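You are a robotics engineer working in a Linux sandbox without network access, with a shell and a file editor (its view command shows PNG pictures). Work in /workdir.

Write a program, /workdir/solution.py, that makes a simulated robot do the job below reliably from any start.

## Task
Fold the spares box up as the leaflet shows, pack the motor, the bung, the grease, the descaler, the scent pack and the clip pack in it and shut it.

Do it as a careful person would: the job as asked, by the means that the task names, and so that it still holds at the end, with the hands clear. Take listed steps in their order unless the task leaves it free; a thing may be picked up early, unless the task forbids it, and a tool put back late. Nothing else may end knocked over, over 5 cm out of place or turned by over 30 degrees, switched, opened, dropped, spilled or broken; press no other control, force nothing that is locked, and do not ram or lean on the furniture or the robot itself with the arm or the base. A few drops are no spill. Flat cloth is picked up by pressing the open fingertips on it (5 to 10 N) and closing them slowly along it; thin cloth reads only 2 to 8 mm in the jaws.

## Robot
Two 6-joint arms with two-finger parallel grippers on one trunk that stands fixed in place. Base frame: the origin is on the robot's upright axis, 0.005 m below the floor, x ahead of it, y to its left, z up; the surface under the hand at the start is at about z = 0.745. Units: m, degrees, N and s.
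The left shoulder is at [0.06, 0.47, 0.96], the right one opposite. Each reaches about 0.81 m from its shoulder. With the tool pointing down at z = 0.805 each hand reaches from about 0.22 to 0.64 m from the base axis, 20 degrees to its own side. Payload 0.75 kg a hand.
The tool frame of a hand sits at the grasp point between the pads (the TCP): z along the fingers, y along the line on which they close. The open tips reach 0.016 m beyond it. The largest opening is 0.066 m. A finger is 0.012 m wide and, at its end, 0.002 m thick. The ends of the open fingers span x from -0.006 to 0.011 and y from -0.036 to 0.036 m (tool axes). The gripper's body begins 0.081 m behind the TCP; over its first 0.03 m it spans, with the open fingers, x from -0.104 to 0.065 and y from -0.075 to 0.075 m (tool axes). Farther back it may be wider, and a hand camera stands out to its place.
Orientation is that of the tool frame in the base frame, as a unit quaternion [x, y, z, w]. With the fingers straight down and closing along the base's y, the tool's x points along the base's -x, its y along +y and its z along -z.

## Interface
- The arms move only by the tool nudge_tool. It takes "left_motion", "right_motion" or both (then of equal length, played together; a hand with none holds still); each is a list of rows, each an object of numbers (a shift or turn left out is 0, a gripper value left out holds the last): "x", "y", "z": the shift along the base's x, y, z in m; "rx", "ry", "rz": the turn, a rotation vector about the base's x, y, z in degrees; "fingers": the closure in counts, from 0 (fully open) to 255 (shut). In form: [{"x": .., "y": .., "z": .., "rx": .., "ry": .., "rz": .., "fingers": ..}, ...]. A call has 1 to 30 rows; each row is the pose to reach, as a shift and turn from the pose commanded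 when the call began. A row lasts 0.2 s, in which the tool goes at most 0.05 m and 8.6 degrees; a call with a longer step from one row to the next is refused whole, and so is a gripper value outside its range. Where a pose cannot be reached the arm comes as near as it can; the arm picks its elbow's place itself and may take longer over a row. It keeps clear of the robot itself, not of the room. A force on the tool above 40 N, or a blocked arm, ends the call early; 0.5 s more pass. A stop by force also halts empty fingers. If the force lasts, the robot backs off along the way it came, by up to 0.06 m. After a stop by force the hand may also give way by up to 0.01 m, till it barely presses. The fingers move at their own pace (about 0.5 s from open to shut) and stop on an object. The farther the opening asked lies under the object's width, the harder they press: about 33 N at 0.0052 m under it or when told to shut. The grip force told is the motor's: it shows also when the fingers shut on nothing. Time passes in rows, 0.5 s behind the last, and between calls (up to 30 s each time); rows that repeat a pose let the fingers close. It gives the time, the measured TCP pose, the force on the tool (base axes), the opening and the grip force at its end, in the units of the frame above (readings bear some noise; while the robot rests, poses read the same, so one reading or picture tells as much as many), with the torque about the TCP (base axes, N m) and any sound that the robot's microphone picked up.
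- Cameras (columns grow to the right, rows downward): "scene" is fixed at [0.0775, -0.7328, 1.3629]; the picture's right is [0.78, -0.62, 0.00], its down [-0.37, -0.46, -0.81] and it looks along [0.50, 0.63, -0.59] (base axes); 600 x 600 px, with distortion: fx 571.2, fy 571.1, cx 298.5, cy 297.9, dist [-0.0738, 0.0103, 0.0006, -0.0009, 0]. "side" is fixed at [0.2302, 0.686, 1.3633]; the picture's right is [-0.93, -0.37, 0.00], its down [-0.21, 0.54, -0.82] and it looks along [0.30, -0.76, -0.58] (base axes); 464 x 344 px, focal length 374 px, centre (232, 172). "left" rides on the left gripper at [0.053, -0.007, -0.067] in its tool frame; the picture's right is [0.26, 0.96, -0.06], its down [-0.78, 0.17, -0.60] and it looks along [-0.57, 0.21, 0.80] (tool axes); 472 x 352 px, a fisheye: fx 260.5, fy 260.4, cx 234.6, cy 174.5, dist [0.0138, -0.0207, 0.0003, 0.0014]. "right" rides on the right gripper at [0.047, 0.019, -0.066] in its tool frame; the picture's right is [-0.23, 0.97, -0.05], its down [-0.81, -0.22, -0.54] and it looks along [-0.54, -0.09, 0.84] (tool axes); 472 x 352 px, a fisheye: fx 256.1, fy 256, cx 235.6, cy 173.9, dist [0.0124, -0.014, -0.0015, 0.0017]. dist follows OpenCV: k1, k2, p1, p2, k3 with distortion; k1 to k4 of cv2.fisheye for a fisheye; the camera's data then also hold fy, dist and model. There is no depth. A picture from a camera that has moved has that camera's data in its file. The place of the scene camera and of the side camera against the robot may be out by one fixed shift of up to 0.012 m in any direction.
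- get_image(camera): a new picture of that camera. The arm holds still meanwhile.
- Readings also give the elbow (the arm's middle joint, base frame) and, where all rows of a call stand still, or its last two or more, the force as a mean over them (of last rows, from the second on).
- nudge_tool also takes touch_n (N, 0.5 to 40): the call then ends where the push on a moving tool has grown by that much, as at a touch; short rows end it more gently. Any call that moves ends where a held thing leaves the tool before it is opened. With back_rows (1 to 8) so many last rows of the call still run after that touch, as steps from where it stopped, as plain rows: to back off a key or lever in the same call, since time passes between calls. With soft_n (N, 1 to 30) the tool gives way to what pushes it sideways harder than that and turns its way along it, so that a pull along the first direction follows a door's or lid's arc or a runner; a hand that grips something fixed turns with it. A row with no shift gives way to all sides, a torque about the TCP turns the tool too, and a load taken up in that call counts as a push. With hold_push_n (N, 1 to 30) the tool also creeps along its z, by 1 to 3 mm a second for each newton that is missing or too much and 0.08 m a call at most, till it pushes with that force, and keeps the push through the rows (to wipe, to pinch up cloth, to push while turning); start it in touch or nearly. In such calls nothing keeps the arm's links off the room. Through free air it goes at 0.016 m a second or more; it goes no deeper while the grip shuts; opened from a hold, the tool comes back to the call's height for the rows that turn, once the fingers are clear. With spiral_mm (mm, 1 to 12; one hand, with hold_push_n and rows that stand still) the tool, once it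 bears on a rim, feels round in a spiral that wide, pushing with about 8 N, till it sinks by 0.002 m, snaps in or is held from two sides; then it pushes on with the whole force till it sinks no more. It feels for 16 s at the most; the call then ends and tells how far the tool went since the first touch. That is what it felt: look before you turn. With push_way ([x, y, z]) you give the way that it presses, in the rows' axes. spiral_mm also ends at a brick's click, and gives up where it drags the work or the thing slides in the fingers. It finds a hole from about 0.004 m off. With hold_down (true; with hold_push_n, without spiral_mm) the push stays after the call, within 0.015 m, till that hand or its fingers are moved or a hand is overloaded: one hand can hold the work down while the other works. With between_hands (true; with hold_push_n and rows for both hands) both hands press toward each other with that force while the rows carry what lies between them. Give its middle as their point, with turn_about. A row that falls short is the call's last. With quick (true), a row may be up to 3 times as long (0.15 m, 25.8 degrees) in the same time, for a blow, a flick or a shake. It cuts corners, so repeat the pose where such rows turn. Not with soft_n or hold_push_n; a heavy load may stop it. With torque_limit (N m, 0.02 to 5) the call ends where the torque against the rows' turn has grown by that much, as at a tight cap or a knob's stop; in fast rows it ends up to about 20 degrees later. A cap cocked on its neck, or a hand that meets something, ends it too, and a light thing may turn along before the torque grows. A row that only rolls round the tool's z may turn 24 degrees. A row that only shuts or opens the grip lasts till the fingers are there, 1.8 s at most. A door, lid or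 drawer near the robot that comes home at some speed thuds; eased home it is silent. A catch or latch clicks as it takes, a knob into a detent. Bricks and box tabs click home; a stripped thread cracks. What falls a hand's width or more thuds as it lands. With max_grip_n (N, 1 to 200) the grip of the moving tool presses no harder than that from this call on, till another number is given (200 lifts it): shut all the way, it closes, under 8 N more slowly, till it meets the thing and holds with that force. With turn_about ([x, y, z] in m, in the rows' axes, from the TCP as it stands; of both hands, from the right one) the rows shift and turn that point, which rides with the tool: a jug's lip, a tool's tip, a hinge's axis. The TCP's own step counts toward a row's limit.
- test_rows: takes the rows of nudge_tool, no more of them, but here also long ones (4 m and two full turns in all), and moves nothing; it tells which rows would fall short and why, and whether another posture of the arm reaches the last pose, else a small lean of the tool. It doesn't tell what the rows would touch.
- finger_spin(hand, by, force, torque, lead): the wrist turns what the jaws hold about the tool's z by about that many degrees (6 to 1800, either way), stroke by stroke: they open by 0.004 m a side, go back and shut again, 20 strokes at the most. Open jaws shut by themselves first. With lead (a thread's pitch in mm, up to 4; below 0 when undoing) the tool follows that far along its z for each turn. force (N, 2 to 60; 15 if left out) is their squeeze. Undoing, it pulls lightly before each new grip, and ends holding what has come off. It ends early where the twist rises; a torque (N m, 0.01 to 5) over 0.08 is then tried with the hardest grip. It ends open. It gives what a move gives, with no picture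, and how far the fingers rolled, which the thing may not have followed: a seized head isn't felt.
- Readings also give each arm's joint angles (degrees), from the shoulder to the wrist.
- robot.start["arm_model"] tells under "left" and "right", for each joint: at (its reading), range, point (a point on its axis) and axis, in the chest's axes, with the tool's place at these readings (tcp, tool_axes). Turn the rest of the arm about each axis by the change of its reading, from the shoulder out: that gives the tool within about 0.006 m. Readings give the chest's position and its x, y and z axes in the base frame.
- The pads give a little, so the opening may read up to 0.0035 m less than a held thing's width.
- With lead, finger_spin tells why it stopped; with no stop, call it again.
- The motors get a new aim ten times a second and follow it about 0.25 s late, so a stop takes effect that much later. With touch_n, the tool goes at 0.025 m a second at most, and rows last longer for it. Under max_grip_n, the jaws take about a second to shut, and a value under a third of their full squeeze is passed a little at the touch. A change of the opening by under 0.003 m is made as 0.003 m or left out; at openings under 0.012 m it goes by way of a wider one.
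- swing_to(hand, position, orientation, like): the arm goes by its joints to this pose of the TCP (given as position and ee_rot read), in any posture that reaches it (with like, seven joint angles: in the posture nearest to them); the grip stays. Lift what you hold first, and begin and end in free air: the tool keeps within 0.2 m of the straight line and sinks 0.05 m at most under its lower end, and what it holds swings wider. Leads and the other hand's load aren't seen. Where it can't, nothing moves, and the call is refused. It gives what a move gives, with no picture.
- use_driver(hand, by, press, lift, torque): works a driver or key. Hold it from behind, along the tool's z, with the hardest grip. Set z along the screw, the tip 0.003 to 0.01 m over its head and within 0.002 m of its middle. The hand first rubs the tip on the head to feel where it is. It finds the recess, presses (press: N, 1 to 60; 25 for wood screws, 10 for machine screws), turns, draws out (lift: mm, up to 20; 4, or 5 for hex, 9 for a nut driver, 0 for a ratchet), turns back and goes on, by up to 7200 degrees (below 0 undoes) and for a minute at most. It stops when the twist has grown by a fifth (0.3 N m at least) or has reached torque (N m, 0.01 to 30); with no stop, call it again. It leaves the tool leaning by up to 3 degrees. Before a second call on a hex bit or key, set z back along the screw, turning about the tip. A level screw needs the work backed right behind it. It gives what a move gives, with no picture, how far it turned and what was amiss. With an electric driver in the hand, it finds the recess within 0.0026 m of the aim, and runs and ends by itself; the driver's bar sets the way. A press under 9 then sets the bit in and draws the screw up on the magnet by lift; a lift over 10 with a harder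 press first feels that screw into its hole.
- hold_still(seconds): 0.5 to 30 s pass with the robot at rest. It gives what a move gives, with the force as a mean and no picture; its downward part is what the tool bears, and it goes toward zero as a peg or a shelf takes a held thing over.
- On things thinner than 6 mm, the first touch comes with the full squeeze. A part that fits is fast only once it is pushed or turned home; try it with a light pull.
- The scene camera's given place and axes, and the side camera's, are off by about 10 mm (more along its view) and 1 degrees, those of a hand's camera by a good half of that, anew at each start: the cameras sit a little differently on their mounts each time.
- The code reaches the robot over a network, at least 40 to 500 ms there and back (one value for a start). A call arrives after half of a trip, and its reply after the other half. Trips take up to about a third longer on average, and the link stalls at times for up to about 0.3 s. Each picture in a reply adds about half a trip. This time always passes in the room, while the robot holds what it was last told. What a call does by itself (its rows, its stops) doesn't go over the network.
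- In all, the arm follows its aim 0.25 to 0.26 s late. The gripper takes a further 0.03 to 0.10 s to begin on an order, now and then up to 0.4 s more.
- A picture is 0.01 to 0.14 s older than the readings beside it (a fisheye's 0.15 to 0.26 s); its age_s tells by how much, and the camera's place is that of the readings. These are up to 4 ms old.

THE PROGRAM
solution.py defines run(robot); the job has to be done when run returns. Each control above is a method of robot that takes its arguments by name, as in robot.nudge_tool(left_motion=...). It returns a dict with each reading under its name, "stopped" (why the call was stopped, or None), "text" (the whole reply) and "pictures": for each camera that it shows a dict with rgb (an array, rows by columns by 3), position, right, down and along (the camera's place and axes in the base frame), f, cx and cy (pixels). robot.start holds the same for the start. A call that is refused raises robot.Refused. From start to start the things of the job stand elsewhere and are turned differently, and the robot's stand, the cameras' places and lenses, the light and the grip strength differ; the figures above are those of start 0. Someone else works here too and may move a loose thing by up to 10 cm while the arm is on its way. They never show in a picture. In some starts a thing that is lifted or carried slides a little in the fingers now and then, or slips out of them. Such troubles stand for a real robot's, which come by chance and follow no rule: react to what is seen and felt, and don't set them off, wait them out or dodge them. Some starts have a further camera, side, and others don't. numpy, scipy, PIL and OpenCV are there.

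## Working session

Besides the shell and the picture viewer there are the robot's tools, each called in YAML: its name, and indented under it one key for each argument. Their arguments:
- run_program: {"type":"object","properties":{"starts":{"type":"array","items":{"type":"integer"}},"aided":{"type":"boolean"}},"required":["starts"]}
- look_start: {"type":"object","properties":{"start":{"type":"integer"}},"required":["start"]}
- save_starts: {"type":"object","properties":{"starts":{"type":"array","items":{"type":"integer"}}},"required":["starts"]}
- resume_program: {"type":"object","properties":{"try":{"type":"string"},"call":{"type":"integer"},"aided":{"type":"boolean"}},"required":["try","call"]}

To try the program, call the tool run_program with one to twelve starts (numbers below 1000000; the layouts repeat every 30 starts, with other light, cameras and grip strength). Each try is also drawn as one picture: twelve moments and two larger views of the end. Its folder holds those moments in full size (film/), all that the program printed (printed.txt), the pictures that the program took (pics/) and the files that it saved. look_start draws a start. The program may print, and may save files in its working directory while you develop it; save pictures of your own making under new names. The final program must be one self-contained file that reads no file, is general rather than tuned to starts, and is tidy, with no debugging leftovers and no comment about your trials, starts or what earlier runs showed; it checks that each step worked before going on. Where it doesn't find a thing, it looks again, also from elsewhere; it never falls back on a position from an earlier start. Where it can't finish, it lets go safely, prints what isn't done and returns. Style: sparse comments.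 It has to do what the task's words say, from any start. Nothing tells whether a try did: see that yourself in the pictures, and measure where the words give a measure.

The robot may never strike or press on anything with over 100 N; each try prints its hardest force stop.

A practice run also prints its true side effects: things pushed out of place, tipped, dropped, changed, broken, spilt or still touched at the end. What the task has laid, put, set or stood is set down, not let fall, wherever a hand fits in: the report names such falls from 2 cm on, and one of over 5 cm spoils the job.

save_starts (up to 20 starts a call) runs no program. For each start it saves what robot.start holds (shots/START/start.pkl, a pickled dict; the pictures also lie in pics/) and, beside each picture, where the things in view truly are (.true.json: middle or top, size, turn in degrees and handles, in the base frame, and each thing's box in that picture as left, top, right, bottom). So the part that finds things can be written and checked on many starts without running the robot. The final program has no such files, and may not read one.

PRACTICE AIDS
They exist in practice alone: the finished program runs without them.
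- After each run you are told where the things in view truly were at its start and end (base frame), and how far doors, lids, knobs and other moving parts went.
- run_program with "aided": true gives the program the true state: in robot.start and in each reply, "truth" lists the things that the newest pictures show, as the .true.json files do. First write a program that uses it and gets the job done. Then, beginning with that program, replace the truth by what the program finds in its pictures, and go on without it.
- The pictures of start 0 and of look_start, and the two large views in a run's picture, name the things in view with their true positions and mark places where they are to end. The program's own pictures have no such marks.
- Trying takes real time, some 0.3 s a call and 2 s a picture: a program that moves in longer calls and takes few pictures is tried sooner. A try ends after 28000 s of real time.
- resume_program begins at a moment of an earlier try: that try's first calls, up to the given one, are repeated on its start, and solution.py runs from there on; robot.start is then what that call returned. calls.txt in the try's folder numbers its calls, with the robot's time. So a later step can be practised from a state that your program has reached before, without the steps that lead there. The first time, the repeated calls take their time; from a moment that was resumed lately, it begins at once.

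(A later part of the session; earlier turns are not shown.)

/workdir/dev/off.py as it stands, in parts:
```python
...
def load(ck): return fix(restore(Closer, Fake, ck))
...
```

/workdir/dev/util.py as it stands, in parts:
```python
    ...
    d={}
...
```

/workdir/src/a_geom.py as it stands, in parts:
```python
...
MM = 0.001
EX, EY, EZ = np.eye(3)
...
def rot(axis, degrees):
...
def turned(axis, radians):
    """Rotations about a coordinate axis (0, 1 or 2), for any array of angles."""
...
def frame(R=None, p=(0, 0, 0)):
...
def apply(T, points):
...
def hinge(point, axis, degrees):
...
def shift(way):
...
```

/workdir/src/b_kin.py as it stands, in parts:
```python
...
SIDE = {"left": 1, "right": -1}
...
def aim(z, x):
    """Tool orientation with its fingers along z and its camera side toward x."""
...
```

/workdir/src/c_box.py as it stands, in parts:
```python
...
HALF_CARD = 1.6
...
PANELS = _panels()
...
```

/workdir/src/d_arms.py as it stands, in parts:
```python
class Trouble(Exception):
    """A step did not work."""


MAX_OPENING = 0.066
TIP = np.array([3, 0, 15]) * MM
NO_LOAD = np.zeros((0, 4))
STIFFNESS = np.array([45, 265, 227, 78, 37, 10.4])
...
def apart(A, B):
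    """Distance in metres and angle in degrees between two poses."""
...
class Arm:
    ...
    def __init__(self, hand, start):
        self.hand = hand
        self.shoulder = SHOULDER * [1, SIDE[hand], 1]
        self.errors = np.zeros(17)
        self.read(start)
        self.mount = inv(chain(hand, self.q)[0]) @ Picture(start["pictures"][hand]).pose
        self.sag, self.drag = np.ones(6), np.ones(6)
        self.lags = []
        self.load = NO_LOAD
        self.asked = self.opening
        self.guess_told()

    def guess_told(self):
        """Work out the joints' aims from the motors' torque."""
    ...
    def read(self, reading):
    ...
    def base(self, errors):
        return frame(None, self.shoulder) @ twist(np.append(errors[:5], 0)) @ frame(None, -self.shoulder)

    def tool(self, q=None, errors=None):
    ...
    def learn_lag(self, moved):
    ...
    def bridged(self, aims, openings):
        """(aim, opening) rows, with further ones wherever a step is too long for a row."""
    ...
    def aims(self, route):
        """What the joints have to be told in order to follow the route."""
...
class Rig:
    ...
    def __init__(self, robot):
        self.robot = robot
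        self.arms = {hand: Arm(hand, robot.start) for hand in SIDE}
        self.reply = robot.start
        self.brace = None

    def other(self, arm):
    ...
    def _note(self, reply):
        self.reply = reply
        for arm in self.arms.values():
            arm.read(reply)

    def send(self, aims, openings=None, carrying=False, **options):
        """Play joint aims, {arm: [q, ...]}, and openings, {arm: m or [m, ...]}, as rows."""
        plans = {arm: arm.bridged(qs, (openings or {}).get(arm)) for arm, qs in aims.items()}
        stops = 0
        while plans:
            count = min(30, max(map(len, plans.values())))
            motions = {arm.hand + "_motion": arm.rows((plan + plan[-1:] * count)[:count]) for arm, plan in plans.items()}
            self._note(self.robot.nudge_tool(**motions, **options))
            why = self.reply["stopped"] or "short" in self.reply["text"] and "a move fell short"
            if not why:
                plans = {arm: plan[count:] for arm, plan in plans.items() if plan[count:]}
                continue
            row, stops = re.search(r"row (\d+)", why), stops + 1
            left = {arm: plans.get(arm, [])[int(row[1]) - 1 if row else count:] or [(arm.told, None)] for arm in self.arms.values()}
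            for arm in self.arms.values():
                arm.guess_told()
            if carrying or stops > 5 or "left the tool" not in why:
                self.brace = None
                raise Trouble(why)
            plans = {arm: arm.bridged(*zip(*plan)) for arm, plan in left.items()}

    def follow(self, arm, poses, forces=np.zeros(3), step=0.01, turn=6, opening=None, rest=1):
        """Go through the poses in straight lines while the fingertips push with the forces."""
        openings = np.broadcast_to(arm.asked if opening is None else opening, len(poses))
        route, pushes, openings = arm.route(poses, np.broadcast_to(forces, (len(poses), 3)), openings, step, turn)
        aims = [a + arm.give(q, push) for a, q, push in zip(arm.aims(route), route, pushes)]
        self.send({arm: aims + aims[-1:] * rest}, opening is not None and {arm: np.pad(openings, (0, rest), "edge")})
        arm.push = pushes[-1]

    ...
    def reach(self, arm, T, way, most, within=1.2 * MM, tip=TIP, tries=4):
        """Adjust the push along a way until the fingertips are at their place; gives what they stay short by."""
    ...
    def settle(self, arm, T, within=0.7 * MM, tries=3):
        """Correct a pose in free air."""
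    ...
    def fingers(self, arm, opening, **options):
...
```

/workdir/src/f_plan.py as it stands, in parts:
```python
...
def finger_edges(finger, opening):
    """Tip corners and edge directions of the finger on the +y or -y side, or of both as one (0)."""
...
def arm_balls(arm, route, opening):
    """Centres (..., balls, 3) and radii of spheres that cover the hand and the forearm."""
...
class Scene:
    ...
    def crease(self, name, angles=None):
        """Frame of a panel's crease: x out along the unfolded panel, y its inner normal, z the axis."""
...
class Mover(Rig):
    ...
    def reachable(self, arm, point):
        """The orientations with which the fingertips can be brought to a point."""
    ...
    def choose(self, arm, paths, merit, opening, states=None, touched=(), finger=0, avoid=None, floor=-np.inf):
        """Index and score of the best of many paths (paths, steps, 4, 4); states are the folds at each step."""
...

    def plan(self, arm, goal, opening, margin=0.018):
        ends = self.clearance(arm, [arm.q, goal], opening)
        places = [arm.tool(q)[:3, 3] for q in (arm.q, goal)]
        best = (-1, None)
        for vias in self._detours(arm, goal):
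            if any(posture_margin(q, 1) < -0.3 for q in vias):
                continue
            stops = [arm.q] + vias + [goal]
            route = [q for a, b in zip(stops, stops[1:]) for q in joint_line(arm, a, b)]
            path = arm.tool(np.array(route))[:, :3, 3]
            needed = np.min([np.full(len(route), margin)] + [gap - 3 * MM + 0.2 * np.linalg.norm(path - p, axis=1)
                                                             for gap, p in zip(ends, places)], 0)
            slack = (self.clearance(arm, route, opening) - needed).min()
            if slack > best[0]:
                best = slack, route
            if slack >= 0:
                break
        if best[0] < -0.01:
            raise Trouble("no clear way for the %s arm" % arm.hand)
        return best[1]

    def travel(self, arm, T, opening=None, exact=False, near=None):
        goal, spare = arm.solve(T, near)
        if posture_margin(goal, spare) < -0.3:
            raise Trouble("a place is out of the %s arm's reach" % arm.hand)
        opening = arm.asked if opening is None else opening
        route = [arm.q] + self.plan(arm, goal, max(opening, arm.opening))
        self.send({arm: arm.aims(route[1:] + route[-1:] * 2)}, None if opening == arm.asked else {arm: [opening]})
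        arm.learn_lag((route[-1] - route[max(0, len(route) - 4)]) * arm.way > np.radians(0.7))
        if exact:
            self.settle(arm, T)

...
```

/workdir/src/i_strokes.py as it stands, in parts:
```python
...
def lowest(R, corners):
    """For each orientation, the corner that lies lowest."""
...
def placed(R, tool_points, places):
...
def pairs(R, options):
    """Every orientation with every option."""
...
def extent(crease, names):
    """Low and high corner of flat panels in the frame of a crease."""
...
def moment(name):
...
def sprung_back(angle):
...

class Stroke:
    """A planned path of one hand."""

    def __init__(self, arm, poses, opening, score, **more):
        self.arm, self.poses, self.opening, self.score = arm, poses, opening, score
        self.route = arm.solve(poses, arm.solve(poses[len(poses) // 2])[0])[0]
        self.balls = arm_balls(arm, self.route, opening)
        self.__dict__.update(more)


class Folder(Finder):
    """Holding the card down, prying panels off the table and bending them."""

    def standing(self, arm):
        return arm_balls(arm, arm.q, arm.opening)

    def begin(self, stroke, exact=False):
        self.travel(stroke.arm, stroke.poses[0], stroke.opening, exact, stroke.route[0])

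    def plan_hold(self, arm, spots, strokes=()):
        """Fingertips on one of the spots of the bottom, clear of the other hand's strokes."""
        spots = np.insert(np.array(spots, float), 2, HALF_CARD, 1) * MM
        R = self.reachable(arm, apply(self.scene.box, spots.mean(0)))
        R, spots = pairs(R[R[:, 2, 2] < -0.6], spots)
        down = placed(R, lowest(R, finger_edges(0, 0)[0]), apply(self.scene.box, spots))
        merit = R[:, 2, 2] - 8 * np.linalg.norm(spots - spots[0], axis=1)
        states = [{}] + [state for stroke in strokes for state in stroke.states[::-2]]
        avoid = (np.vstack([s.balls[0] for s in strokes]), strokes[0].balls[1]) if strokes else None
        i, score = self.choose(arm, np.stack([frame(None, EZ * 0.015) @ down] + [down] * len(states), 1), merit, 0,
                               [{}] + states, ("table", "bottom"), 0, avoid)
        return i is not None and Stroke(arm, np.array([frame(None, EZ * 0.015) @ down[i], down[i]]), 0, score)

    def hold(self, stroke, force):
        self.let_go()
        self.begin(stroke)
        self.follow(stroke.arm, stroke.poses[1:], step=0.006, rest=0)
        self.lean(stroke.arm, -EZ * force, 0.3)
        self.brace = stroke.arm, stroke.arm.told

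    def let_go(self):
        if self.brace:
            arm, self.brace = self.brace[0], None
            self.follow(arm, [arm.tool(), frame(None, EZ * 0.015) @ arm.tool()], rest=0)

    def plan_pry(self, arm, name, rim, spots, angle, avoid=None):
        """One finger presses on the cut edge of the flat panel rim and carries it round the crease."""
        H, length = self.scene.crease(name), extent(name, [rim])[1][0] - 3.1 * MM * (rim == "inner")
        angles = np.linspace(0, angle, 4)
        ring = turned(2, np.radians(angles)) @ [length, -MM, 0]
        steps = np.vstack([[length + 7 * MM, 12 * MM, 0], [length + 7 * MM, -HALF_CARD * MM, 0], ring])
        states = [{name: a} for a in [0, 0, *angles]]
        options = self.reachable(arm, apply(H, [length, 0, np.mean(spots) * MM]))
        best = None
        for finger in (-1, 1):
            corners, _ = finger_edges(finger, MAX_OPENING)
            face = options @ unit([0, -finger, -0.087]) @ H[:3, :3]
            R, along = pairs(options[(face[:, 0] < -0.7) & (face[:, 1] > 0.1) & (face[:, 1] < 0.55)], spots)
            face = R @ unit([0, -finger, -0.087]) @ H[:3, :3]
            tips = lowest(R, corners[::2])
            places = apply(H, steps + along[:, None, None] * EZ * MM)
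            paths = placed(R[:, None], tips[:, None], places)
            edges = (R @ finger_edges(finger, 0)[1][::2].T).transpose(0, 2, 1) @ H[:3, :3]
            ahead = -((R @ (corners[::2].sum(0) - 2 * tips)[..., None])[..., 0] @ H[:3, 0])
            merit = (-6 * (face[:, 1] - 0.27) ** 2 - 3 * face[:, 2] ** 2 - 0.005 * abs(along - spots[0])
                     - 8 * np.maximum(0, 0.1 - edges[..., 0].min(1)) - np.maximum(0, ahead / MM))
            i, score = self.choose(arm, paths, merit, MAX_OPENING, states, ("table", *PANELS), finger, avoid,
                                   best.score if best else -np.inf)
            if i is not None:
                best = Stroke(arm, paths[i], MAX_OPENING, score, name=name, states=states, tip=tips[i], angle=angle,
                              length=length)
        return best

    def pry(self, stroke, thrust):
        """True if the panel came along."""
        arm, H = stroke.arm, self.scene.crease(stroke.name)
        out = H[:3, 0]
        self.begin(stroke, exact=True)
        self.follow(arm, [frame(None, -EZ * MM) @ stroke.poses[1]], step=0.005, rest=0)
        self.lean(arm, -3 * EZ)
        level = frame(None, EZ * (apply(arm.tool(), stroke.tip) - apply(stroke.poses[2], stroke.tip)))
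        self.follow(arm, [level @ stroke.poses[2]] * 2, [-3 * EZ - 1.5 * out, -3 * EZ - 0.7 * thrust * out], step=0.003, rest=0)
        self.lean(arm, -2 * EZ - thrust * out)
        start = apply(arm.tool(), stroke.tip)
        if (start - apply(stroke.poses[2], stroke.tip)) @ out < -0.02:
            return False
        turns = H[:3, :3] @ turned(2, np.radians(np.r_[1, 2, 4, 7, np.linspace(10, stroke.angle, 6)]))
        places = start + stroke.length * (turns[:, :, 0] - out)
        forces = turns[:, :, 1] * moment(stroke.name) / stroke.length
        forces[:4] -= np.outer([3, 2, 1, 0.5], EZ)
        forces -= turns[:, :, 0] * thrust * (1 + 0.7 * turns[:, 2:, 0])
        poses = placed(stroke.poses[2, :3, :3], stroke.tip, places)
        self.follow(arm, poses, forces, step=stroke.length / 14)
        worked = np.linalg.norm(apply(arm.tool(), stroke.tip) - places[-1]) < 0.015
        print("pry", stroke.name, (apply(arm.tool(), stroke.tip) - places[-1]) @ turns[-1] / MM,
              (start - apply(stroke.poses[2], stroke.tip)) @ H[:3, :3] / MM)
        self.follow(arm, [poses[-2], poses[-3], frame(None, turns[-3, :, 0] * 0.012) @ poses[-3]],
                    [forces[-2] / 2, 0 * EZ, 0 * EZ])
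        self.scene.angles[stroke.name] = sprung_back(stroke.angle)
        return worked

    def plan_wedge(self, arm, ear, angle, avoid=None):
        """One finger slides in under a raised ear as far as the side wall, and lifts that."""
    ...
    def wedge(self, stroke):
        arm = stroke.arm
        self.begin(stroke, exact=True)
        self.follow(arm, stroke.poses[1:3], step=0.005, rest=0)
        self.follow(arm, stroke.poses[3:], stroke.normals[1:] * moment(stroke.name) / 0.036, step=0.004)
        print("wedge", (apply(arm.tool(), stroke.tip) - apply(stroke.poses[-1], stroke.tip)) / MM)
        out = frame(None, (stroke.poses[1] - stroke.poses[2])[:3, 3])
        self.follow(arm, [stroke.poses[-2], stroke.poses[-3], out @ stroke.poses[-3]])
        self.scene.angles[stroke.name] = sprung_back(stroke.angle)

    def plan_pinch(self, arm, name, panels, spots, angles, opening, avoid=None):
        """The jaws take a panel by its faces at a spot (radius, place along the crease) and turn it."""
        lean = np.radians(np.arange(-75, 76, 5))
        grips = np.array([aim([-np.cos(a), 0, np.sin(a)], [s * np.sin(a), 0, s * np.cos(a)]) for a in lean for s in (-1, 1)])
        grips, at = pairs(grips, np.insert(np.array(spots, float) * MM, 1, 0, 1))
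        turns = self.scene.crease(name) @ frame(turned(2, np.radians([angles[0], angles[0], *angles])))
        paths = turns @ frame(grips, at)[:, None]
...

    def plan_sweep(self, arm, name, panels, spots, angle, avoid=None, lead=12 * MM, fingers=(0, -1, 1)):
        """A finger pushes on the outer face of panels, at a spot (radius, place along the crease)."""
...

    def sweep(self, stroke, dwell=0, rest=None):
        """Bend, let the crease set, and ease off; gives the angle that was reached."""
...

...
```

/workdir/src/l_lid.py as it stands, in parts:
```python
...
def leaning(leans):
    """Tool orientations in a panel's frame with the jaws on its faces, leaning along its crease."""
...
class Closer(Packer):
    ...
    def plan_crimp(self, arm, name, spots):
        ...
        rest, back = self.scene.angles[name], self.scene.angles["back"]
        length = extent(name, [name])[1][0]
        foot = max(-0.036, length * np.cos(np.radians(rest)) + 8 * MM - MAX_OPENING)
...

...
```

```bash
cd /workdir && cat dev/dry.py; cat dev/e26.py; cat dev/shorts.py; python3 dev/shorts.py 2>/dev/null | cut -c1-260 | tail -5; cut -c1-250 runs/046_start21/printed.txt; cut -c1-250 runs/051_start21/printed.txt
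```

```text
"""Kinematic dry run of solution.py: the arms go exactly where told (plus modelled lag)."""
import sys, pickle, os, numpy as np
sys.path.insert(0,'/workdir'); os.chdir('/workdir/tmp')
import solution as S
run, call = sys.argv[1], int(sys.argv[2])
class Fake:
    class Refused(Exception): pass
    def __init__(s):
        s.start = pickle.load(open('/workdir/shots/%d/start.pkl' % (int(run.split('start')[1])%30),'rb'))
    def get_image(s, camera): return {'pictures': {camera: s.start['pictures'].get(camera)}}
    def hold_still(s, seconds): return {}
S.Rig.wait = lambda self, seconds: None
def send(self, aims, openings=None, **o):
    for arm, qs in aims.items():
        Ts=[S.chain(arm.hand,q)[0] for q in [arm.told]+list(qs)]
        st=np.array([S.apart(a,b) for a,b in zip(Ts,Ts[1:])]).max(0)
        if st[0]>0.05 or st[1]>8.6: print('  !! long row', st)
        m=min(S.posture_margin(*S.solve_arm(arm.hand,T,q)) for T,q in zip(Ts[1:],qs))
        if m<0.1: print('  !! posture', arm.hand, round(m,2), np.degrees(qs[-1]))
        arm.told = qs[-1]; arm.q = qs[-1] + arm.lag(qs[-1], arm.way)
        if openings and arm in openings: arm.opening = arm.asked = np.ravel(openings[arm])[-1]
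        c,r=S.arm_balls(arm,[arm.q],arm.opening); oth=self.other(arm); c2,r2=S.arm_balls(oth,[oth.q],oth.opening)
        g=S.ball_gaps(c,r,c2[0],r2).min(); g2=self.scene.gaps(c,r)[0,32:].min()
        if g<0.012 or g2<0.005: print('  !! gaps', arm.hand, round(g*1000), round(g2*1000))
S.Rig.send = send; S.STIFFNESS = S.STIFFNESS * 1e6
S.run(Fake())
def experiment(robot):
    job = Closer(robot)
    job.find_blank()
    job.calibrate_arms()
    checkpoint(job, 'cal')
    for arm in list(job.arms.values())[::-1]:
        for x, y in ((0.36, 0.42), (0.6, 0.42), (0.62, 0.1)):
            job.view(arm, np.array([x, SIDE[arm.hand] * y, job.scene.table]), 0.33)
        job.park(arm)
    checkpoint(job, 'seen')
exec(open('/workdir/dev/util.py').read())
for f in sorted(glob.glob('/workdir/runs/%s*/log.pkl'%(sys.argv[1] if len(sys.argv)>1 else ''))):
    log=pickle.load(open(f,'rb'))
    for i,(n,kw,r) in enumerate(log):
        t=r.get('text','')
        if 'short' in t and n=='nudge_tool':
            print(f.split('/')[-2],i,[l[:400] for l in t.splitlines() if 'short' in l])
            for h in ('left','right'):
                if h+'_motion' in kw:
                    q=joints_of(r,h); T,p,_=chain(h,q); print('   ',h,np.degrees(q).round(),T[:3,3],'wrist',p[3],'elbow',p[2])
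    left [-79.  50.  74.  69.  51. -16.] [ 0.317 -0.078  0.817] wrist [ 0.16  -0.035  0.934] elbow [0.112 0.206 1.105]
050_start21 6 ['right hand out of reach, approached as far as the arm can: row 29 (row 29: joint 6 at its end (1 is at the shoulder); short by 0.002 m and 7.0 degrees)']
    right [  40.   20.  117.   90.   15. -174.] [ 0.403 -0.115  0.855] wrist [ 0.338 -0.238  0.998] elbow [ 0.184 -0.367  1.22 ]
053_start2 16 ["left hand out of reach, approached as far as the arm can: row 11 (row 11: the arm can't take that pose from this posture; short by 0.008 m and 1.0 degrees)"]
    left [-55.  -6. 141. -52.   1. -48.] [0.276 0.157 0.911] wrist [0.197 0.274 1.053] elbow [0.075 0.448 1.265]
   plan left ('wing', -1) az -103 tilt 39 roll 146 open 36 score -1.34 [-75.2 207.7 114.5] [-21.  13. 122. -47.  56. -91.] [0. 0.]
  turned 2 #451 box (([1.6,6.6,1.4]),1,0) Bwall=32 LLwing=114 lid=1 Lflap=1 RBear=86 RLwing=58
turned #455 box (([1.6,8.6,1.4]),1,0) Bwall=34 LLwing=57 Lflap=1 RBear=86 RLwing=58
   plan left flap az 90 tilt 48 roll 90 open 36 score -0.20 [  0.  264.   30.5] [-45.  50.  79.  37.  90. -52.] [0. 0.]
  turned 2 #461 box (([0.6,5.6,1.4]),1,0) Bwall=3 LLwing=57 Lflap=134 RBear=86 RLwing=58
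turned #465 box (([-0.4,6.6,1.4]),1,0) Bwall=14 LLwing=57 Lflap=69 RBear=86 RLwing=58
   plan left ('wing', 1) az 17 tilt 36 roll 104 open 66 score -0.19 [ 56.5 225.    5.7] [-43.  35. 110.  72.  34.  -9.] [0. 0.]
  flat 12 #471 box (([-0.4,5.6,1.4]),1,0) LLwing=57 Lflap=69 RBear=86 RLwing=159
crimped #473 box (([-1.4,4.6,1.4]),2,0) LLwing=57 Lflap=69 RBear=86 RLwing=92
   plan left ('wing', -1) az 180 tilt 35 roll 90 open 66 score -0.00 [-56.8 225.    5.7] [ -29.   46.   86.  -12.   82. -107.] [0. 0.]
  flat 10 #480 box (([-0.4,5.6,1.4]),1,0) LLwing=165 Lflap=69 RBear=86 RLwing=92
crimped #482 box (([1.6,3.6,1.4]),0,0) LLwing=95 Lflap=69 RBear=86 RLwing=92
   plan left ('wing', -1) az 100 tilt 25 roll 5 open 24 score -1.19 [-84.4 102.4 110. ] [ -58.   40.   69.   14.   95. -148.] [0. 0.]
  raised 2 #487 box (([3.6,-0.4,1.4]),2,0) Bwall=57 LLwing=94 lid=7 Lflap=69 RBear=87 RLwing=92
rest #492 box (([1.6,3.6,1.4]),1,0) Bwall=9 LLwing=95 lid=-2 Lflap=69 RBear=86 RLwing=92
   NO PLAN
   plan right hold az 103 tilt 53 roll 98 open 0 score -0.21 [  0.  -68.9  57.7] [ 33.  40.  96.  77.  48. -26.] [0. 0.]
Traceback (most recent call last):
  File "solution.py", line 1438, in run
    experiment(r)
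    ~~~~~~~~~~^^^
  File "solution.py", line 1643, in experiment
    closing(job, L, R)
    ~~~~~~~^^^^^^^^^^^
  File "solution.py", line 1616, in closing
    job.begin(low)
    ~~~~~~~~~^^^^^
  File "solution.py", line 1005, in begin
    self.travel(stroke.arm, stroke.poses[0], stroke.opening, exact, stroke.route[0])
                ^^^^^^^^^^
AttributeError: 'bool' object has no attribute 'arm'

real time 140
66[([ -5.6, -85.5,  35. ]), ([ 2.3, 39. , 73.9]), ([0., 0., 0.]), ([-0. , -1. , -1.1])] #504 box (([-0.4,5.6,1.4]),1,0) Bwall=90 lid=64 Lflap=69
pushed[([  1.1, -61.2,  89.3]), ([ 1.2, 38.2, 73.6]), ([-0. , -0.4,  0. ]), ([-0. , -1. , -1.1])] #510 box (([-0.4,5.6,1.4]),1,0) Bwall=90 LLwing=95 lid=64 Lflap=114 RLwing=92
down[([  2.7, -72.3,  55.7]), ([-0.6, 32. , 60.4]), ([-0. , -0.4,  0. ]), ([-0.1, -2.5, -5. ])] #512 box (([-1.4,4.6,1.4]),1,0) Bwall=90 LLwing=95 lid=82 Lflap=104 RLwing=92
tucked[([  2.7, -72.2,  55.6]), ([-2. , 29.8, 61.2]), ([-0. , -0.4,  0. ]), ([-0.1, -2.5, -3.8])] #514 box (([-1.4,4.6,1.4]),1,0) Bwall=90 LLwing=95 lid=81 Lflap=104 RLwing=92
off #516 box (([-1.4,4.6,1.4]),1,0) Bwall=90 LLwing=95 lid=82 Lflap=96 RLwing=92
pressed[([ -0.7, -52.4,  52.7]), ([-6.6, 26.5, 59.7]), ([0., 0., 2.]), ([-0.1, -2.5, -3.8])] #523 box (([-1.4,4.6,1.4]),1,0) Bwall=90 LLwing=95 lid=92 Lflap=88 RLwing=92
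right off #525 box (([-1.4,4.6,1.4]),1,0) Bwall=90 LLwing=95 lid=92 Lflap=88 RLwing=92
free #529 box (([-1.4,3.6,1.4]),1,0) Bwall=87 LLwing=95 lid=90 Lflap=89 RLwing=92
[]
later #531 box (([-0.4,5.6,1.4]),1,0) Bwall=87 LLwing=95 lid=90 Lflap=89 RLwing=92
real time 76
```

```bash
cd /workdir && cp -r src src_old2 && python3 - <<'P'
import re
def sub(path, a, b, n=1):
    s=open(path).read(); assert a in s, (path, a); open(path,'w').write(s.replace(a,b) if n==0 else s.replace(a,b,n))
p='src/d_arms.py'
sub(p,'''class Trouble(Exception):
    """A step did not work."""
''','''class Trouble(Exception):
    """A step did not work."""


class FellShort(Trouble):
    """An arm could not take a pose."""
''')
sub(p,'''        self.reply = robot.start
        self.brace = None
''','''        self.reply = robot.start
        self.clicks = 0
''')
sub(p,'''        self.reply = reply
        for arm''','''        self.reply = reply
        self.clicks += "".join(re.findall(r"heard:.*", reply["text"])).count("click")
        for arm''')
s=open(p).read()
a=s.index('            why = self.reply["stopped"] or'); b=s.index('    def follow(')
s=s[:a]+'''            why = self.reply["stopped"]
            if not why and "short" in self.reply["text"]:
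                for arm in plans:
                    arm.guess_told()
                raise FellShort("a move fell short")
            if not why:
                plans = {arm: plan[count:] for arm, plan in plans.items() if plan[count:]}
                continue
            row, stops = re.search(r"row (\\d+)", why), stops + 1
            left = {arm: (arm.push, plans.get(arm, [])[int(row[1]) - 1 if row else count:] or [(arm.told, None)])
                    for arm in self.arms.values()}
            for arm in self.arms.values():
                arm.guess_told()
            if stops > 5 or "left the tool" not in why or any(len(arm.load) for arm in plans):
                raise Trouble(why)
            for arm, (arm.push, plan) in left.items():
                plans[arm] = arm.bridged(*zip(*plan))

'''+s[b:]
s=s.replace('openings=None, carrying=False, **options','openings=None, **options')
s=s.replace('''        self.load = NO_LOAD
        self.asked''','''        self.load, self.holds = NO_LOAD, None
        self.asked''')
open(p,'w').write(s)

p='src/f_plan.py'
s=open(p).read()
a=s.index('        route = [arm.q] + self.plan(arm, goal, max(')
s=s[:a]+'''        for margin in (0.018, 0.04, 0.03):
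            route = [arm.q] + self.plan(arm, goal, max(opening, arm.opening), margin)
            try:
                self.send({arm: arm.aims(route[1:] + route[-1:] * 2)}, None if opening == arm.asked else {arm: [opening]})
            except FellShort:
                continue
            if apart(arm.tool(), T)[0] < (0.01 if len(arm.lags) > 4 else 0.03):
                break
            arm.guess_told()
        else:
            raise Trouble("the %s arm did not get to its place" % arm.hand)
        if not len(arm.load):
            arm.learn_lag((route[-1] - route[max(0, len(route) - 4)]) * arm.way > np.radians(0.7))
        if exact:
            self.settle(arm, T)

    def park(self, arm):
        """Out of the other hand's way, with the camera toward the middle."""
        T = frame(aim(-EZ, rot(EZ, -70 * SIDE[arm.hand]) @ -EX), [0.34, SIDE[arm.hand] * 0.38, 0.97])
        if apart(arm.tool(), T)[0] > 0.02 or arm.asked < MAX_OPENING - MM:
            self.travel(arm, T, MAX_OPENING)
'''
s=s.replace('def plan(self, arm, goal, opening, margin=0.018):','def plan(self, arm, goal, opening, margin):')
open(p,'w').write(s)
P
grep -n "stiff\|mean force" -i src/d_arms.py | head; python3 - <<'P'
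import pickle
log=pickle.load(open('/workdir/runs/039_start21/log.pkl','rb'))
print(log[8][2]['text'][:900]); print(log[8][2].keys())
P
```

```text
12:STIFFNESS = np.array([45, 265, 227, 78, 37, 10.4])
59:        self.told = self.q - self.lag(self.q, self.way) - np.cross(axes, points[3] - points) @ self.force / STIFFNESS
67:        self.force = np.array(reading.get(self.hand + "_mean force", reading[self.hand + "_force"]))
112:        return np.cross(axes, apply(tool, TIP) - points) @ force / STIFFNESS
time_s: 641.7
left_position: [0.3084, 0.036, 0.7828]
left_ee_rot: [-0.646, 0.739, -0.144, -0.128]
left_force: [0.9, -2.4, 5.8]
left_wrist_torque: [-0.2, 0.06, 0.01]
left_opening: 0.0018
left_gripper_force: 25.0
left_joint angles: [55.2, 34.4, 0.0, 99.0, 25.3, 30.6, 117.4]
left_elbow: [0.1851, 0.2901, 1.1741]
right_position: [0.4014, -0.053, 0.8155]
right_ee_rot: [0.841, -0.174, 0.097, -0.503]
right_force: [3.9, 1.0, 4.8]
right_wrist_torque: [0.02, -0.03, 0.12]
right_opening: 0.0
right_gripper_force: 19.5
right_joint angles: [43.0, 35.6, 0.0, 114.3, -38.5, -35.6, -68.5]
right_elbow: [0.2231, -0.318, 1.1689]
right joints allow a turn about the tool's z of: [240.0, -100.0]
chest position: [0.0002, -0.0, 0.9602]
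chest axes: [[1.0, 0.0, 0.0001], [0.0, 1.0, 0.0], [-0.0001, 0.0, 1.0]]
heard: click, click
dict_keys(['stopped', 'text', 'time_s', 'left_position', 'left_ee_rot', 'left_force', 'left_wrist_torque', 'left_opening', 'left_gripper_force', 'left_joint angles', 'left_elbow', 'right_position', 'right_ee_rot', 'right_force', 'right_wrist_torque', 'right_opening', 'right_gripper_force', 'right_joint angles', 'right_elbow', "right joints allow a turn about the tool's z of", 'chest position', 'chest axes', 'heard', 'truth', 'pictures'])
```

```bash
cd /workdir && python3 - <<'P'
def sub(path, a, b, n=1):
    s=open(path).read(); assert a in s, (path, a); open(path,'w').write(s.replace(a,b) if n==0 else s.replace(a,b,n))
p='src/d_arms.py'
sub(p,'''self.clicks += "".join(re.findall(r"heard:.*", reply["text"])).count("click")''','''self.clicks += str(reply.get("heard")).count("click")''')
sub(p,'''            left = {arm: (arm.push, plans.get(arm, [])[int(row[1]) - 1 if row else count:] or [(arm.told, None)])
                    for arm in self.arms.values()}
''','''            done = int(row[1]) - 1 if row else count
            pending = [(arm, arm.push, plans.get(arm, [])[done:] or [(arm.told, None)]) for arm in self.arms.values()]
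''')
sub(p,'''            for arm, (arm.push, plan) in left.items():
                plans[arm] = arm.bridged(*zip(*plan))
''','''            for arm, push, plan in pending:
                arm.push, plans[arm] = push, arm.bridged(*zip(*plan))
''')
P
git mv 2>/dev/null; mv src/i_strokes.py src/j_strokes.py; mv src/l_lid.py src/n_lid.py
python3 - <<'P'
p='/workdir/src/j_strokes.py'
s=open(p).read()
def cut(s,a,b,new):
    i=s.index(a); j=s.index(b,i) if b else len(s); return s[:i]+new+s[j:]
s=s.replace('''class Stroke:''','''def leaning(most):
    """Tool orientations in a panel's frame with the jaws on its faces, leaning along its crease."""
    return np.array([aim([-np.cos(a), 0, np.sin(a)], [s * np.sin(a), 0, s * np.cos(a)])
                     for a in np.radians(range(-most, most + 1, 5)) for s in (-1, 1)])


def needed(stroke):
    if not stroke:
        raise Trouble("there is no room for the hand")
    return stroke


class Stroke:''')
s=s.replace('class Folder(Finder):','class Folder(Tracker):')
s=cut(s,'    def standing(','    def plan_hold(','''    def beside(self, arm):
        """The room that the other arm takes."""
        other = self.other(arm)
        return arm_balls(other, other.q, other.opening)

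    def begin(self, stroke, exact=False):
        self.travel(stroke.arm, stroke.poses[0], stroke.opening, exact, stroke.route[0])

    def approach(self, stroke, exact=False):
        """Begin a stroke on the loose box, and make sure with the other hand's camera that it is still there."""
        self.begin(stroke, exact)
        self.confirm(self.other(stroke.arm))

''')
s=cut(s,'    def hold(','    def plan_pry(','''    def hold(self, stroke, force):
        self.approach(stroke)
        stroke.arm.holds = "bottom"
        self.follow(stroke.arm, stroke.poses[1:], step=0.006, rest=0)
        self.lean(stroke.arm, -EZ * force, 0.3)

    def plan_pinch(self, arm, name, panels, spots, angle, opening, avoid=None):
        """The jaws take a wall by its faces at a spot (radius, depth, place along the crease)."""
        grips, at = pairs(leaning(75), np.array(spots) * MM)
        rest = self.scene.angles[name]
        paths = self.scene.crease(name) @ frame(turned(2, np.radians([rest, rest, angle]))) @ frame(grips, at)[:, None]
        paths[:, 0] = shift(0.035 * EZ) @ paths[:, 0]
        merit = -0.5 * grips[:, 2, 2] ** 2 - 10 * np.linalg.norm(at - at[0], axis=1)
        i, score = self.choose(arm, paths, merit, [opening, opening, 3 * MM], [{}, {}, {name: angle}], panels, 0, avoid)
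        return i is not None and Stroke(arm, paths[i], opening, score, name=name)

    def pinch(self, stroke, thinnest=1 * MM, thickest=5 * MM):
        arm = stroke.arm
        self.follow(arm, stroke.poses[1:2])
        arm.holds = stroke.name
        self.fingers(arm, 0, max_grip_n=200)
        if not thinnest < arm.opening < thickest:
            raise Trouble("the jaws missed the card")

    def let_go(self, arm):
        held, arm.holds = arm.holds, None
        if held:
            self.follow(arm, [arm.tool()], rest=0)
            if held != "bottom":
                self.fingers(arm, arm.opening + 0.02)
            self.follow(arm, [shift(EZ * (0.015 if held == "bottom" else 0.035)) @ arm.tool()], rest=0)

    def withdraw(self, arm):
        self.let_go(arm)
        self.park(arm)

    def braced(self, arm, planner, spots, force):
        """The arm's stroke, with the other hand holding the bottom down at one of the spots."""
        other, free = self.other(arm), needed(planner(None))
        if other.holds == "bottom":
            stroke = planner(self.beside(arm))
            if stroke and stroke.score > free.score - 0.7:
                return stroke
        self.withdraw(arm)
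        self.let_go(other)
        self.hold(needed(self.plan_hold(other, spots, [free])), force)
        self.inspect(arm, free.name)
        return needed(planner(self.beside(arm)))

''')
s=s.replace('def plan_pry(self, arm, name, rim, spots, angle, avoid=None):','def plan_pry(self, arm, name, spots, angle, avoid):')
s=s.replace('of the flat panel rim and','of a flat panel and')
s=s.replace('''extent(name, [rim])[1][0] - 3.1 * MM * (rim == "inner")''','extent(name, [name])[1][0]')
s=s.replace('''        """True if the panel came along."""
''','')
s=s.replace('''< -0.02:
            return False''','''< -0.02:
            raise Trouble("the finger slid over the card")''')
s=cut(s,'        worked = np.linalg.norm(','        self.follow(arm, [poses[-2], poses[-3]','')
s=s.replace('''        return worked
''','')
s=cut(s,'        print("wedge"','        out = frame(None, (stroke','')
s=cut(s,'    def plan_pinch(self, arm, name, panels, spots, angles','    def plan_sweep(','')
s=cut(s,'    def sweep(self, stroke, dwell',None,'''    def sweep(self, stroke, first=1):
        """Bend the crease, from that pose of the stroke on, and ease off."""
        arm, angles = stroke.arm, stroke.angles
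        forces = stroke.normals * moment(stroke.name) / stroke.radius * np.clip((angles - angles[0]) / 25, 0, 1)[:, None]
        self.follow(arm, stroke.poses[first:], forces[first:], step=max(0.007, stroke.radius / 15))
        self.reach(arm, stroke.poses[-1], stroke.normals[-1], np.linalg.norm(forces[-1]) + 3, stroke.radius / 20, stroke.tip, 2)
        rest = self.scene.angles[stroke.name] = sprung_back(angles[-1])
        last = max(2, int(np.searchsorted(angles, rest)) - 1)
        away = shift(-stroke.normals[last] * 0.004 - stroke.poses[last, :3, 2] * 0.015) @ stroke.poses[last]
        self.follow(arm, [*stroke.poses[-2:last - 1:-1], away], step=max(0.01, stroke.radius / 12))

    def plan_jaws(self, arm, frames, spots, openings, states, touched, avoid=None, **more):
        """Fingertips either side of each frame's origin, the hand out along its x, at one of the spots along its z."""
        grips, along = pairs(leaning(50), spots)
        tips = lowest(grips[:, [1, 2, 0]], finger_edges(0, 0)[0])
        paths = frames @ placed(grips, tips, along[:, None] * EZ * MM)[:, None]
        merit = -grips[:, 2, 2] ** 2 - 0.005 * abs(along - spots[0])
        i, score = self.choose(arm, paths, merit, openings, states, touched, 0, avoid or self.beside(arm))
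        return i is not None and Stroke(arm, paths[i], openings[0], score, states=states, openings=np.array(openings),
                                        tip=tips[i], **more)

    def plan_crimp(self, arm, name, panels, spots, angle):
        """One fingertip pins the card to the table, and the other finger draws a raised panel over toward it."""
        rest, parent = self.scene.angles[name], PANELS[name][0]
        length = extent(name, [name])[1][0]
        foot = max(7 * MM - length, length * np.cos(np.radians(rest)) + 7 * MM - MAX_OPENING)
        angle = min(angle, 128 + np.degrees(np.arcsin(-0.8 * foot / length)))
        keys = [(1, rest, 90, length + 0.012), (1, rest, 90, 0), (0.5, rest, 90, 0), (0, rest, 90, 0),
                (0, max(rest, 80), 98, 0), (0, 100, 114, 0), (0, 122, 126, 0), (0, angle, 127, 0)]
        frames, openings, states = [], [], []
        for raised, bend, hand, height in keys:
            across, face, pin = -rot(EZ, hand)[:, 1], -rot(EZ, bend)[:, 1], np.array([foot, height + 2.5 * MM, 0])
            way = across if bend < hand else face
            span = (rot(EZ, bend) @ [length, -HALF_CARD * MM, 0] - pin) @ way / (across @ way)
            openings.append(MAX_OPENING if hand == 90 else min(span, MAX_OPENING))
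            states.append({name: bend, **{n: raised * self.scene.angles[n] for n in ("back", "lid") if parent == "lid"}})
            frames.append(self.scene.crease(name, states[-1]) @ frame(rot(EZ, hand), pin + across * openings[-1] / 2))
        return self.plan_jaws(arm, np.array(frames), spots, openings, states, ("table", parent, *panels), name=name)

    def crimp(self, stroke):
        arm, poses, openings = stroke.arm, stroke.poses, stroke.openings
        self.approach(stroke, exact=True)
        self.follow(arm, poses[1:4], np.outer([0, -0.5, -2], EZ), rest=0)
        self.lean(arm, -16 * EZ, 0.5)
        self.follow(arm, poses[4:7], -16 * EZ, step=0.004, turn=3, opening=openings[4:7], rest=0)
        self.follow(arm, poses[7:], -16 * EZ, step=0.002, opening=openings[7:], rest=12)
        self.follow(arm, [*poses[6:2:-1], shift(0.06 * EZ) @ poses[3]], np.outer([-12, -10, -6, 0, 0], EZ),
                    opening=[*openings[6:2:-1], MAX_OPENING])
        self.scene.angles.update({**stroke.states[-1], stroke.name: sprung_back(stroke.states[-1][stroke.name])})
''')
s=s.replace('frame(None, ','shift(')
open(p,'w').write(s)
P
cat > src/m_walls.py <<'P'
FRONT = ["front", "rim", "inner"]
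LID = ["back", "lid", "flap", ("wing", 1), ("wing", -1)]
FRONT_EARS = [("front ear", 1), ("front ear", -1)]
# front wall, rim, inner wall (degrees), tilt of the hand, opening (mm)
ROLL_KEYS = [(70, 0, 0, 33, 60), (90, 0, 0, 28, 60), (90, 20, 10, 25, 60), (90, 48, 12, 22, 60), (90, 72, 18, 18, 56),
             (90, 72, 40, 8, 47), (90, 75, 60, 0, 38), (90, 85, 65, 0, 29)]
# rim, inner wall (degrees), lean of the hand, squeeze (mm)
SQUEEZE_KEYS = [(92, 56, 14, 1), (92, 68, 14, 2), (84, 82, 9, 3), (75, 97, 4, 4), (72, 108, 0, 5), (80, 100, 5, 4)]


def with_ears(s):
    return [("side", s), ("front ear", s), ("back ear", s)]


def on_inner_wall(front, rim, inner):
    """The spot of the inner wall that the finger pushes, in the frame of the front wall's crease."""
    return (rot(EZ, front) @ [51, 0, 0] + rot(EZ, front + rim) @ [6.6, 0, 0]
            + rot(EZ, front + rim + inner) @ [36, -HALF_CARD - 2 * (rim + inner < 100), 0]) * MM


class Builder(Shifter):
    """Folds the walls up and locks the front one."""

    def lift_side(self, s):
        arm, ear, spots = self.fore, ("front ear", s), [(0, 20), (0, 0), (0, 45), (0, 68)]
        if self.scene.angles[ear] < 7:
            self.pry(self.braced(arm, lambda avoid: self.plan_pry(arm, ear, [-s * 115], 33, avoid), spots, 24), 4)
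            self.inspect(arm, ear)
        else:
            self.wedge(self.braced(arm, lambda avoid: self.plan_wedge(arm, ear, 55, avoid), spots, 24))
            self.inspect(arm, ("side", s), ear)

    def raise_side(self, s):
        arm, side, spots = self.fore, ("side", s), [(44, s * 30), (44, s * 60)]
        stroke = self.braced(arm, lambda avoid: self.plan_sweep(arm, side, with_ears(s), spots, 95, avoid),
                             [(0, 20), (0, 45), (0, 68)], 20)
        self.begin(stroke)
        self.sweep(stroke)
        self.inspect(arm, side)

    def crease_side(self, s, angle):
        self.withdraw(self.aft)
        self.crimp(needed(self.plan_crimp(self.fore, ("side", s), with_ears(s), [s * 30, s * 45, s * 60], angle)))
        self.inspect(self.fore, ("side", s))

    def fold_ear(self, ear, angle):
        end = 1 if ear[0] == "back ear" else -1
        arm = self.aft if end > 0 else self.fore

        def planner(avoid):
            return self.plan_sweep(arm, ear, [ear], [(48, end * ear[1] * x) for x in (108, 118)], angle, avoid)

        stroke = self.braced(arm, planner, [(0, -end * y) for y in (30, 50, 10, 68)], 16)
        self.begin(stroke)
        self.sweep(stroke)
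        self.inspect(arm, ear, ("side", ear[1]))

    def tip_and_sweep(self, holder, pivot, tilt, name, panels, spot, angle):
        """The holding hand tips the box about a crease, so that the other can get under a flat wall and lift it."""
        arm, T, H = self.other(holder), holder.tool(), self.scene.crease(pivot)
        lying = self.scene.angles[name] < 15
        self.scene.angles[name] = max(self.scene.angles[name], 1.2 * tilt)
        stroke = needed(self.plan_sweep(arm, name, panels, [spot], angle, self.beside(arm)))
        if lying:
            self.follow(holder, [hinge(H[:3, 3], H[:3, 2], -tilt) @ T], step=0.005, turn=2)
        self.begin(stroke)
        self.follow(arm, stroke.poses[1:3])
        self.follow(holder, [T], -4 * EZ, step=0.005, turn=2)
        self.sweep(stroke, 3)
        self.inspect(arm, name)

    def hold_side(self, angle):
        """The hand at the lid's end holds the box by the near side wall, at that angle."""
        arm, side = self.aft, ("side", self.near)
        if arm.holds != side:
            self.withdraw(self.fore)
            self.let_go(arm)
            spots = [(40, 0, -self.near * y) for y in (0, 20, 35)]
            self.grasp = needed(self.plan_pinch(arm, side, with_ears(self.near), spots, 90, 0.04, needed(self.plan_roll(46)).balls))
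            self.approach(self.grasp)
            self.pinch(self.grasp)
        H = self.scene.crease(side)
        self.follow(arm, [hinge(H[:3, 3], H[:3, 2], angle - 90) @ self.grasp.poses[2]], -4 * EZ, step=0.003)

    def raise_front(self):
        self.hold_side(88)
        self.tip_and_sweep(self.aft, ("side", -self.near), 7.5, "front", FRONT, (90, -self.near * 50), 91)

    def astride(self, tip, tilt, opening, way):
        """The hand over the front wall with its inner fingertip at a point in the frame of that wall's crease."""
        along, across = rot(EZ, -90 - tilt)[:, 0], rot(EZ, 180 - tilt)[:, 0]
        place = tip - across * opening / 2 - along * 16 * MM + EZ * self.near * 10 * MM
        return self.scene.crease("front") @ frame(aim(along, way * EZ), place)

    def plan_roll(self, start, avoid=None):
        keys = [(start - 12, 0, 0, 40, 60), (start, 0, 0, 38, 60)] + ROLL_KEYS
        openings = np.array([key[4] for key in keys]) * MM
        paths = np.array([[self.astride(on_inner_wall(*key[:3]), key[3], opening, way) for key, opening in zip(keys, openings)]
                          for way in (-1, 1)])
        states = [dict(zip(FRONT, (max(key[0], start), *key[1:3]))) for key in keys]
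        forces = [rot(EZ, front + min(rim + inner, 85))[:, 1] * (front > start) * (3.4 if rim else 1.8) for front, rim, inner, *_ in keys]
        i, score = self.choose(self.fore, paths, np.zeros(2), openings, states, FRONT + FRONT_EARS, 0, avoid)
        return i is not None and Stroke(self.fore, paths[i], openings[0], score, openings=openings, way=2 * i - 1,
                                        forces=forces @ self.scene.crease("front")[:3, :3].T)

    def roll_front(self):
        """Roll the front wall over the ears and squeeze it, so that its tabs come to their slots."""
        arm = self.fore
        self.hold_side(91)
        stroke = needed(self.plan_roll(min(self.scene.angles["front"], 60), self.beside(arm)))
        self.begin(stroke)
        self.follow(arm, stroke.poses[1:8], stroke.forces[1:8], step=0.005, opening=stroke.openings[1:8])
        self.hold_side(88)
        self.follow(arm, stroke.poses[8:], stroke.forces[8:], step=0.004, opening=stroke.openings[8:])
        poses, openings = [], []
        for rim, inner, lean, squeeze in SQUEEZE_KEYS:
            tip = on_inner_wall(90, rim, inner)
            span = (tip - np.array([HALF_CARD, 51, 0]) * MM) @ rot(EZ, 180 + lean)[:, 0]
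            poses.append(self.astride(tip, -lean, span, stroke.way))
            openings.append(span - squeeze * MM)
        for pose, opening in zip(poses + poses[4:5], openings + [0.03]):
            self.follow(arm, [pose], -3 * EZ * (opening != 0.03), step=0.002, turn=2, opening=opening, rest=3)
        self.follow(arm, [shift(EZ * 0.05) @ poses[4]])
        self.scene.angles.update(front=90, rim=80, inner=100)
        self.scene.angles.update(dict.fromkeys(FRONT_EARS + [("side", 1), ("side", -1)], 89))
        self.inspect(arm, *FRONT)

    def plan_rim_press(self, arm):
        """The flank of the shut fingers lies across the front wall's rim."""
        box, spots = self.scene.box, np.array([(0, -74, 53.6), (-20 * self.near, -74, 53.6)]) * MM
        R = self.reachable(arm, apply(box, spots[0]))
        R, spots = pairs(R[(abs(R[:, 2, 2] + 0.5) < 0.1) & (abs(R[:, 2, 0]) < 0.1) & (R[:, :, 2] @ box[:3, 1] > 0.6)], spots)
        down = placed(R, (np.array([3, 0, -2]) - 9 * np.sign(R[:, 2, 1:2]) * EY) * MM, apply(box, spots))
        paths = np.stack([shift(EZ * 0.015) @ down, down], 1)
        i, score = self.choose(arm, paths, R[:, :, 2] @ box[:3, 1] - 1, 0, None, PANELS, 0, self.beside(arm))
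        return i is not None and Stroke(arm, paths[i], 0, score)

    def lock_front(self, force):
        arm, way = self.fore, 0.15 * self.scene.box[:3, 1] - EZ
        self.hold_side(88)
        stroke = needed(self.plan_rim_press(arm))
        self.follow(self.aft, [self.aft.tool()], -8 * EZ)
        self.begin(stroke, exact=True)
        self.follow(arm, stroke.poses[1:], step=0.005)
        for push in [6, 12] + [f for peak in np.linspace(18, force, 4) for f in (peak, 12)]:
            if self.clicks < 2:
                self.lean(arm, push * way, 0.3)
        self.follow(arm, [arm.tool(), stroke.poses[0]])
        if self.clicks >= 2:
            self.scene.angles.update(rim=90, inner=90)
        self.inspect(arm, *FRONT)

    def raise_back(self):
        arm = self.fore
        if arm.holds != "front":
            self.let_go(arm)
            self.withdraw(self.aft)
            stroke = needed(self.plan_pinch(arm, "front", FRONT + FRONT_EARS, [(33, 3.3, 0)], 90, 0.035))
            self.approach(stroke, exact=True)
            self.pinch(stroke, 6 * MM, 12 * MM)
        self.tip_and_sweep(arm, "front", 6, "back", LID, (225, 0), 100)
P
```

```text
(no output)
```

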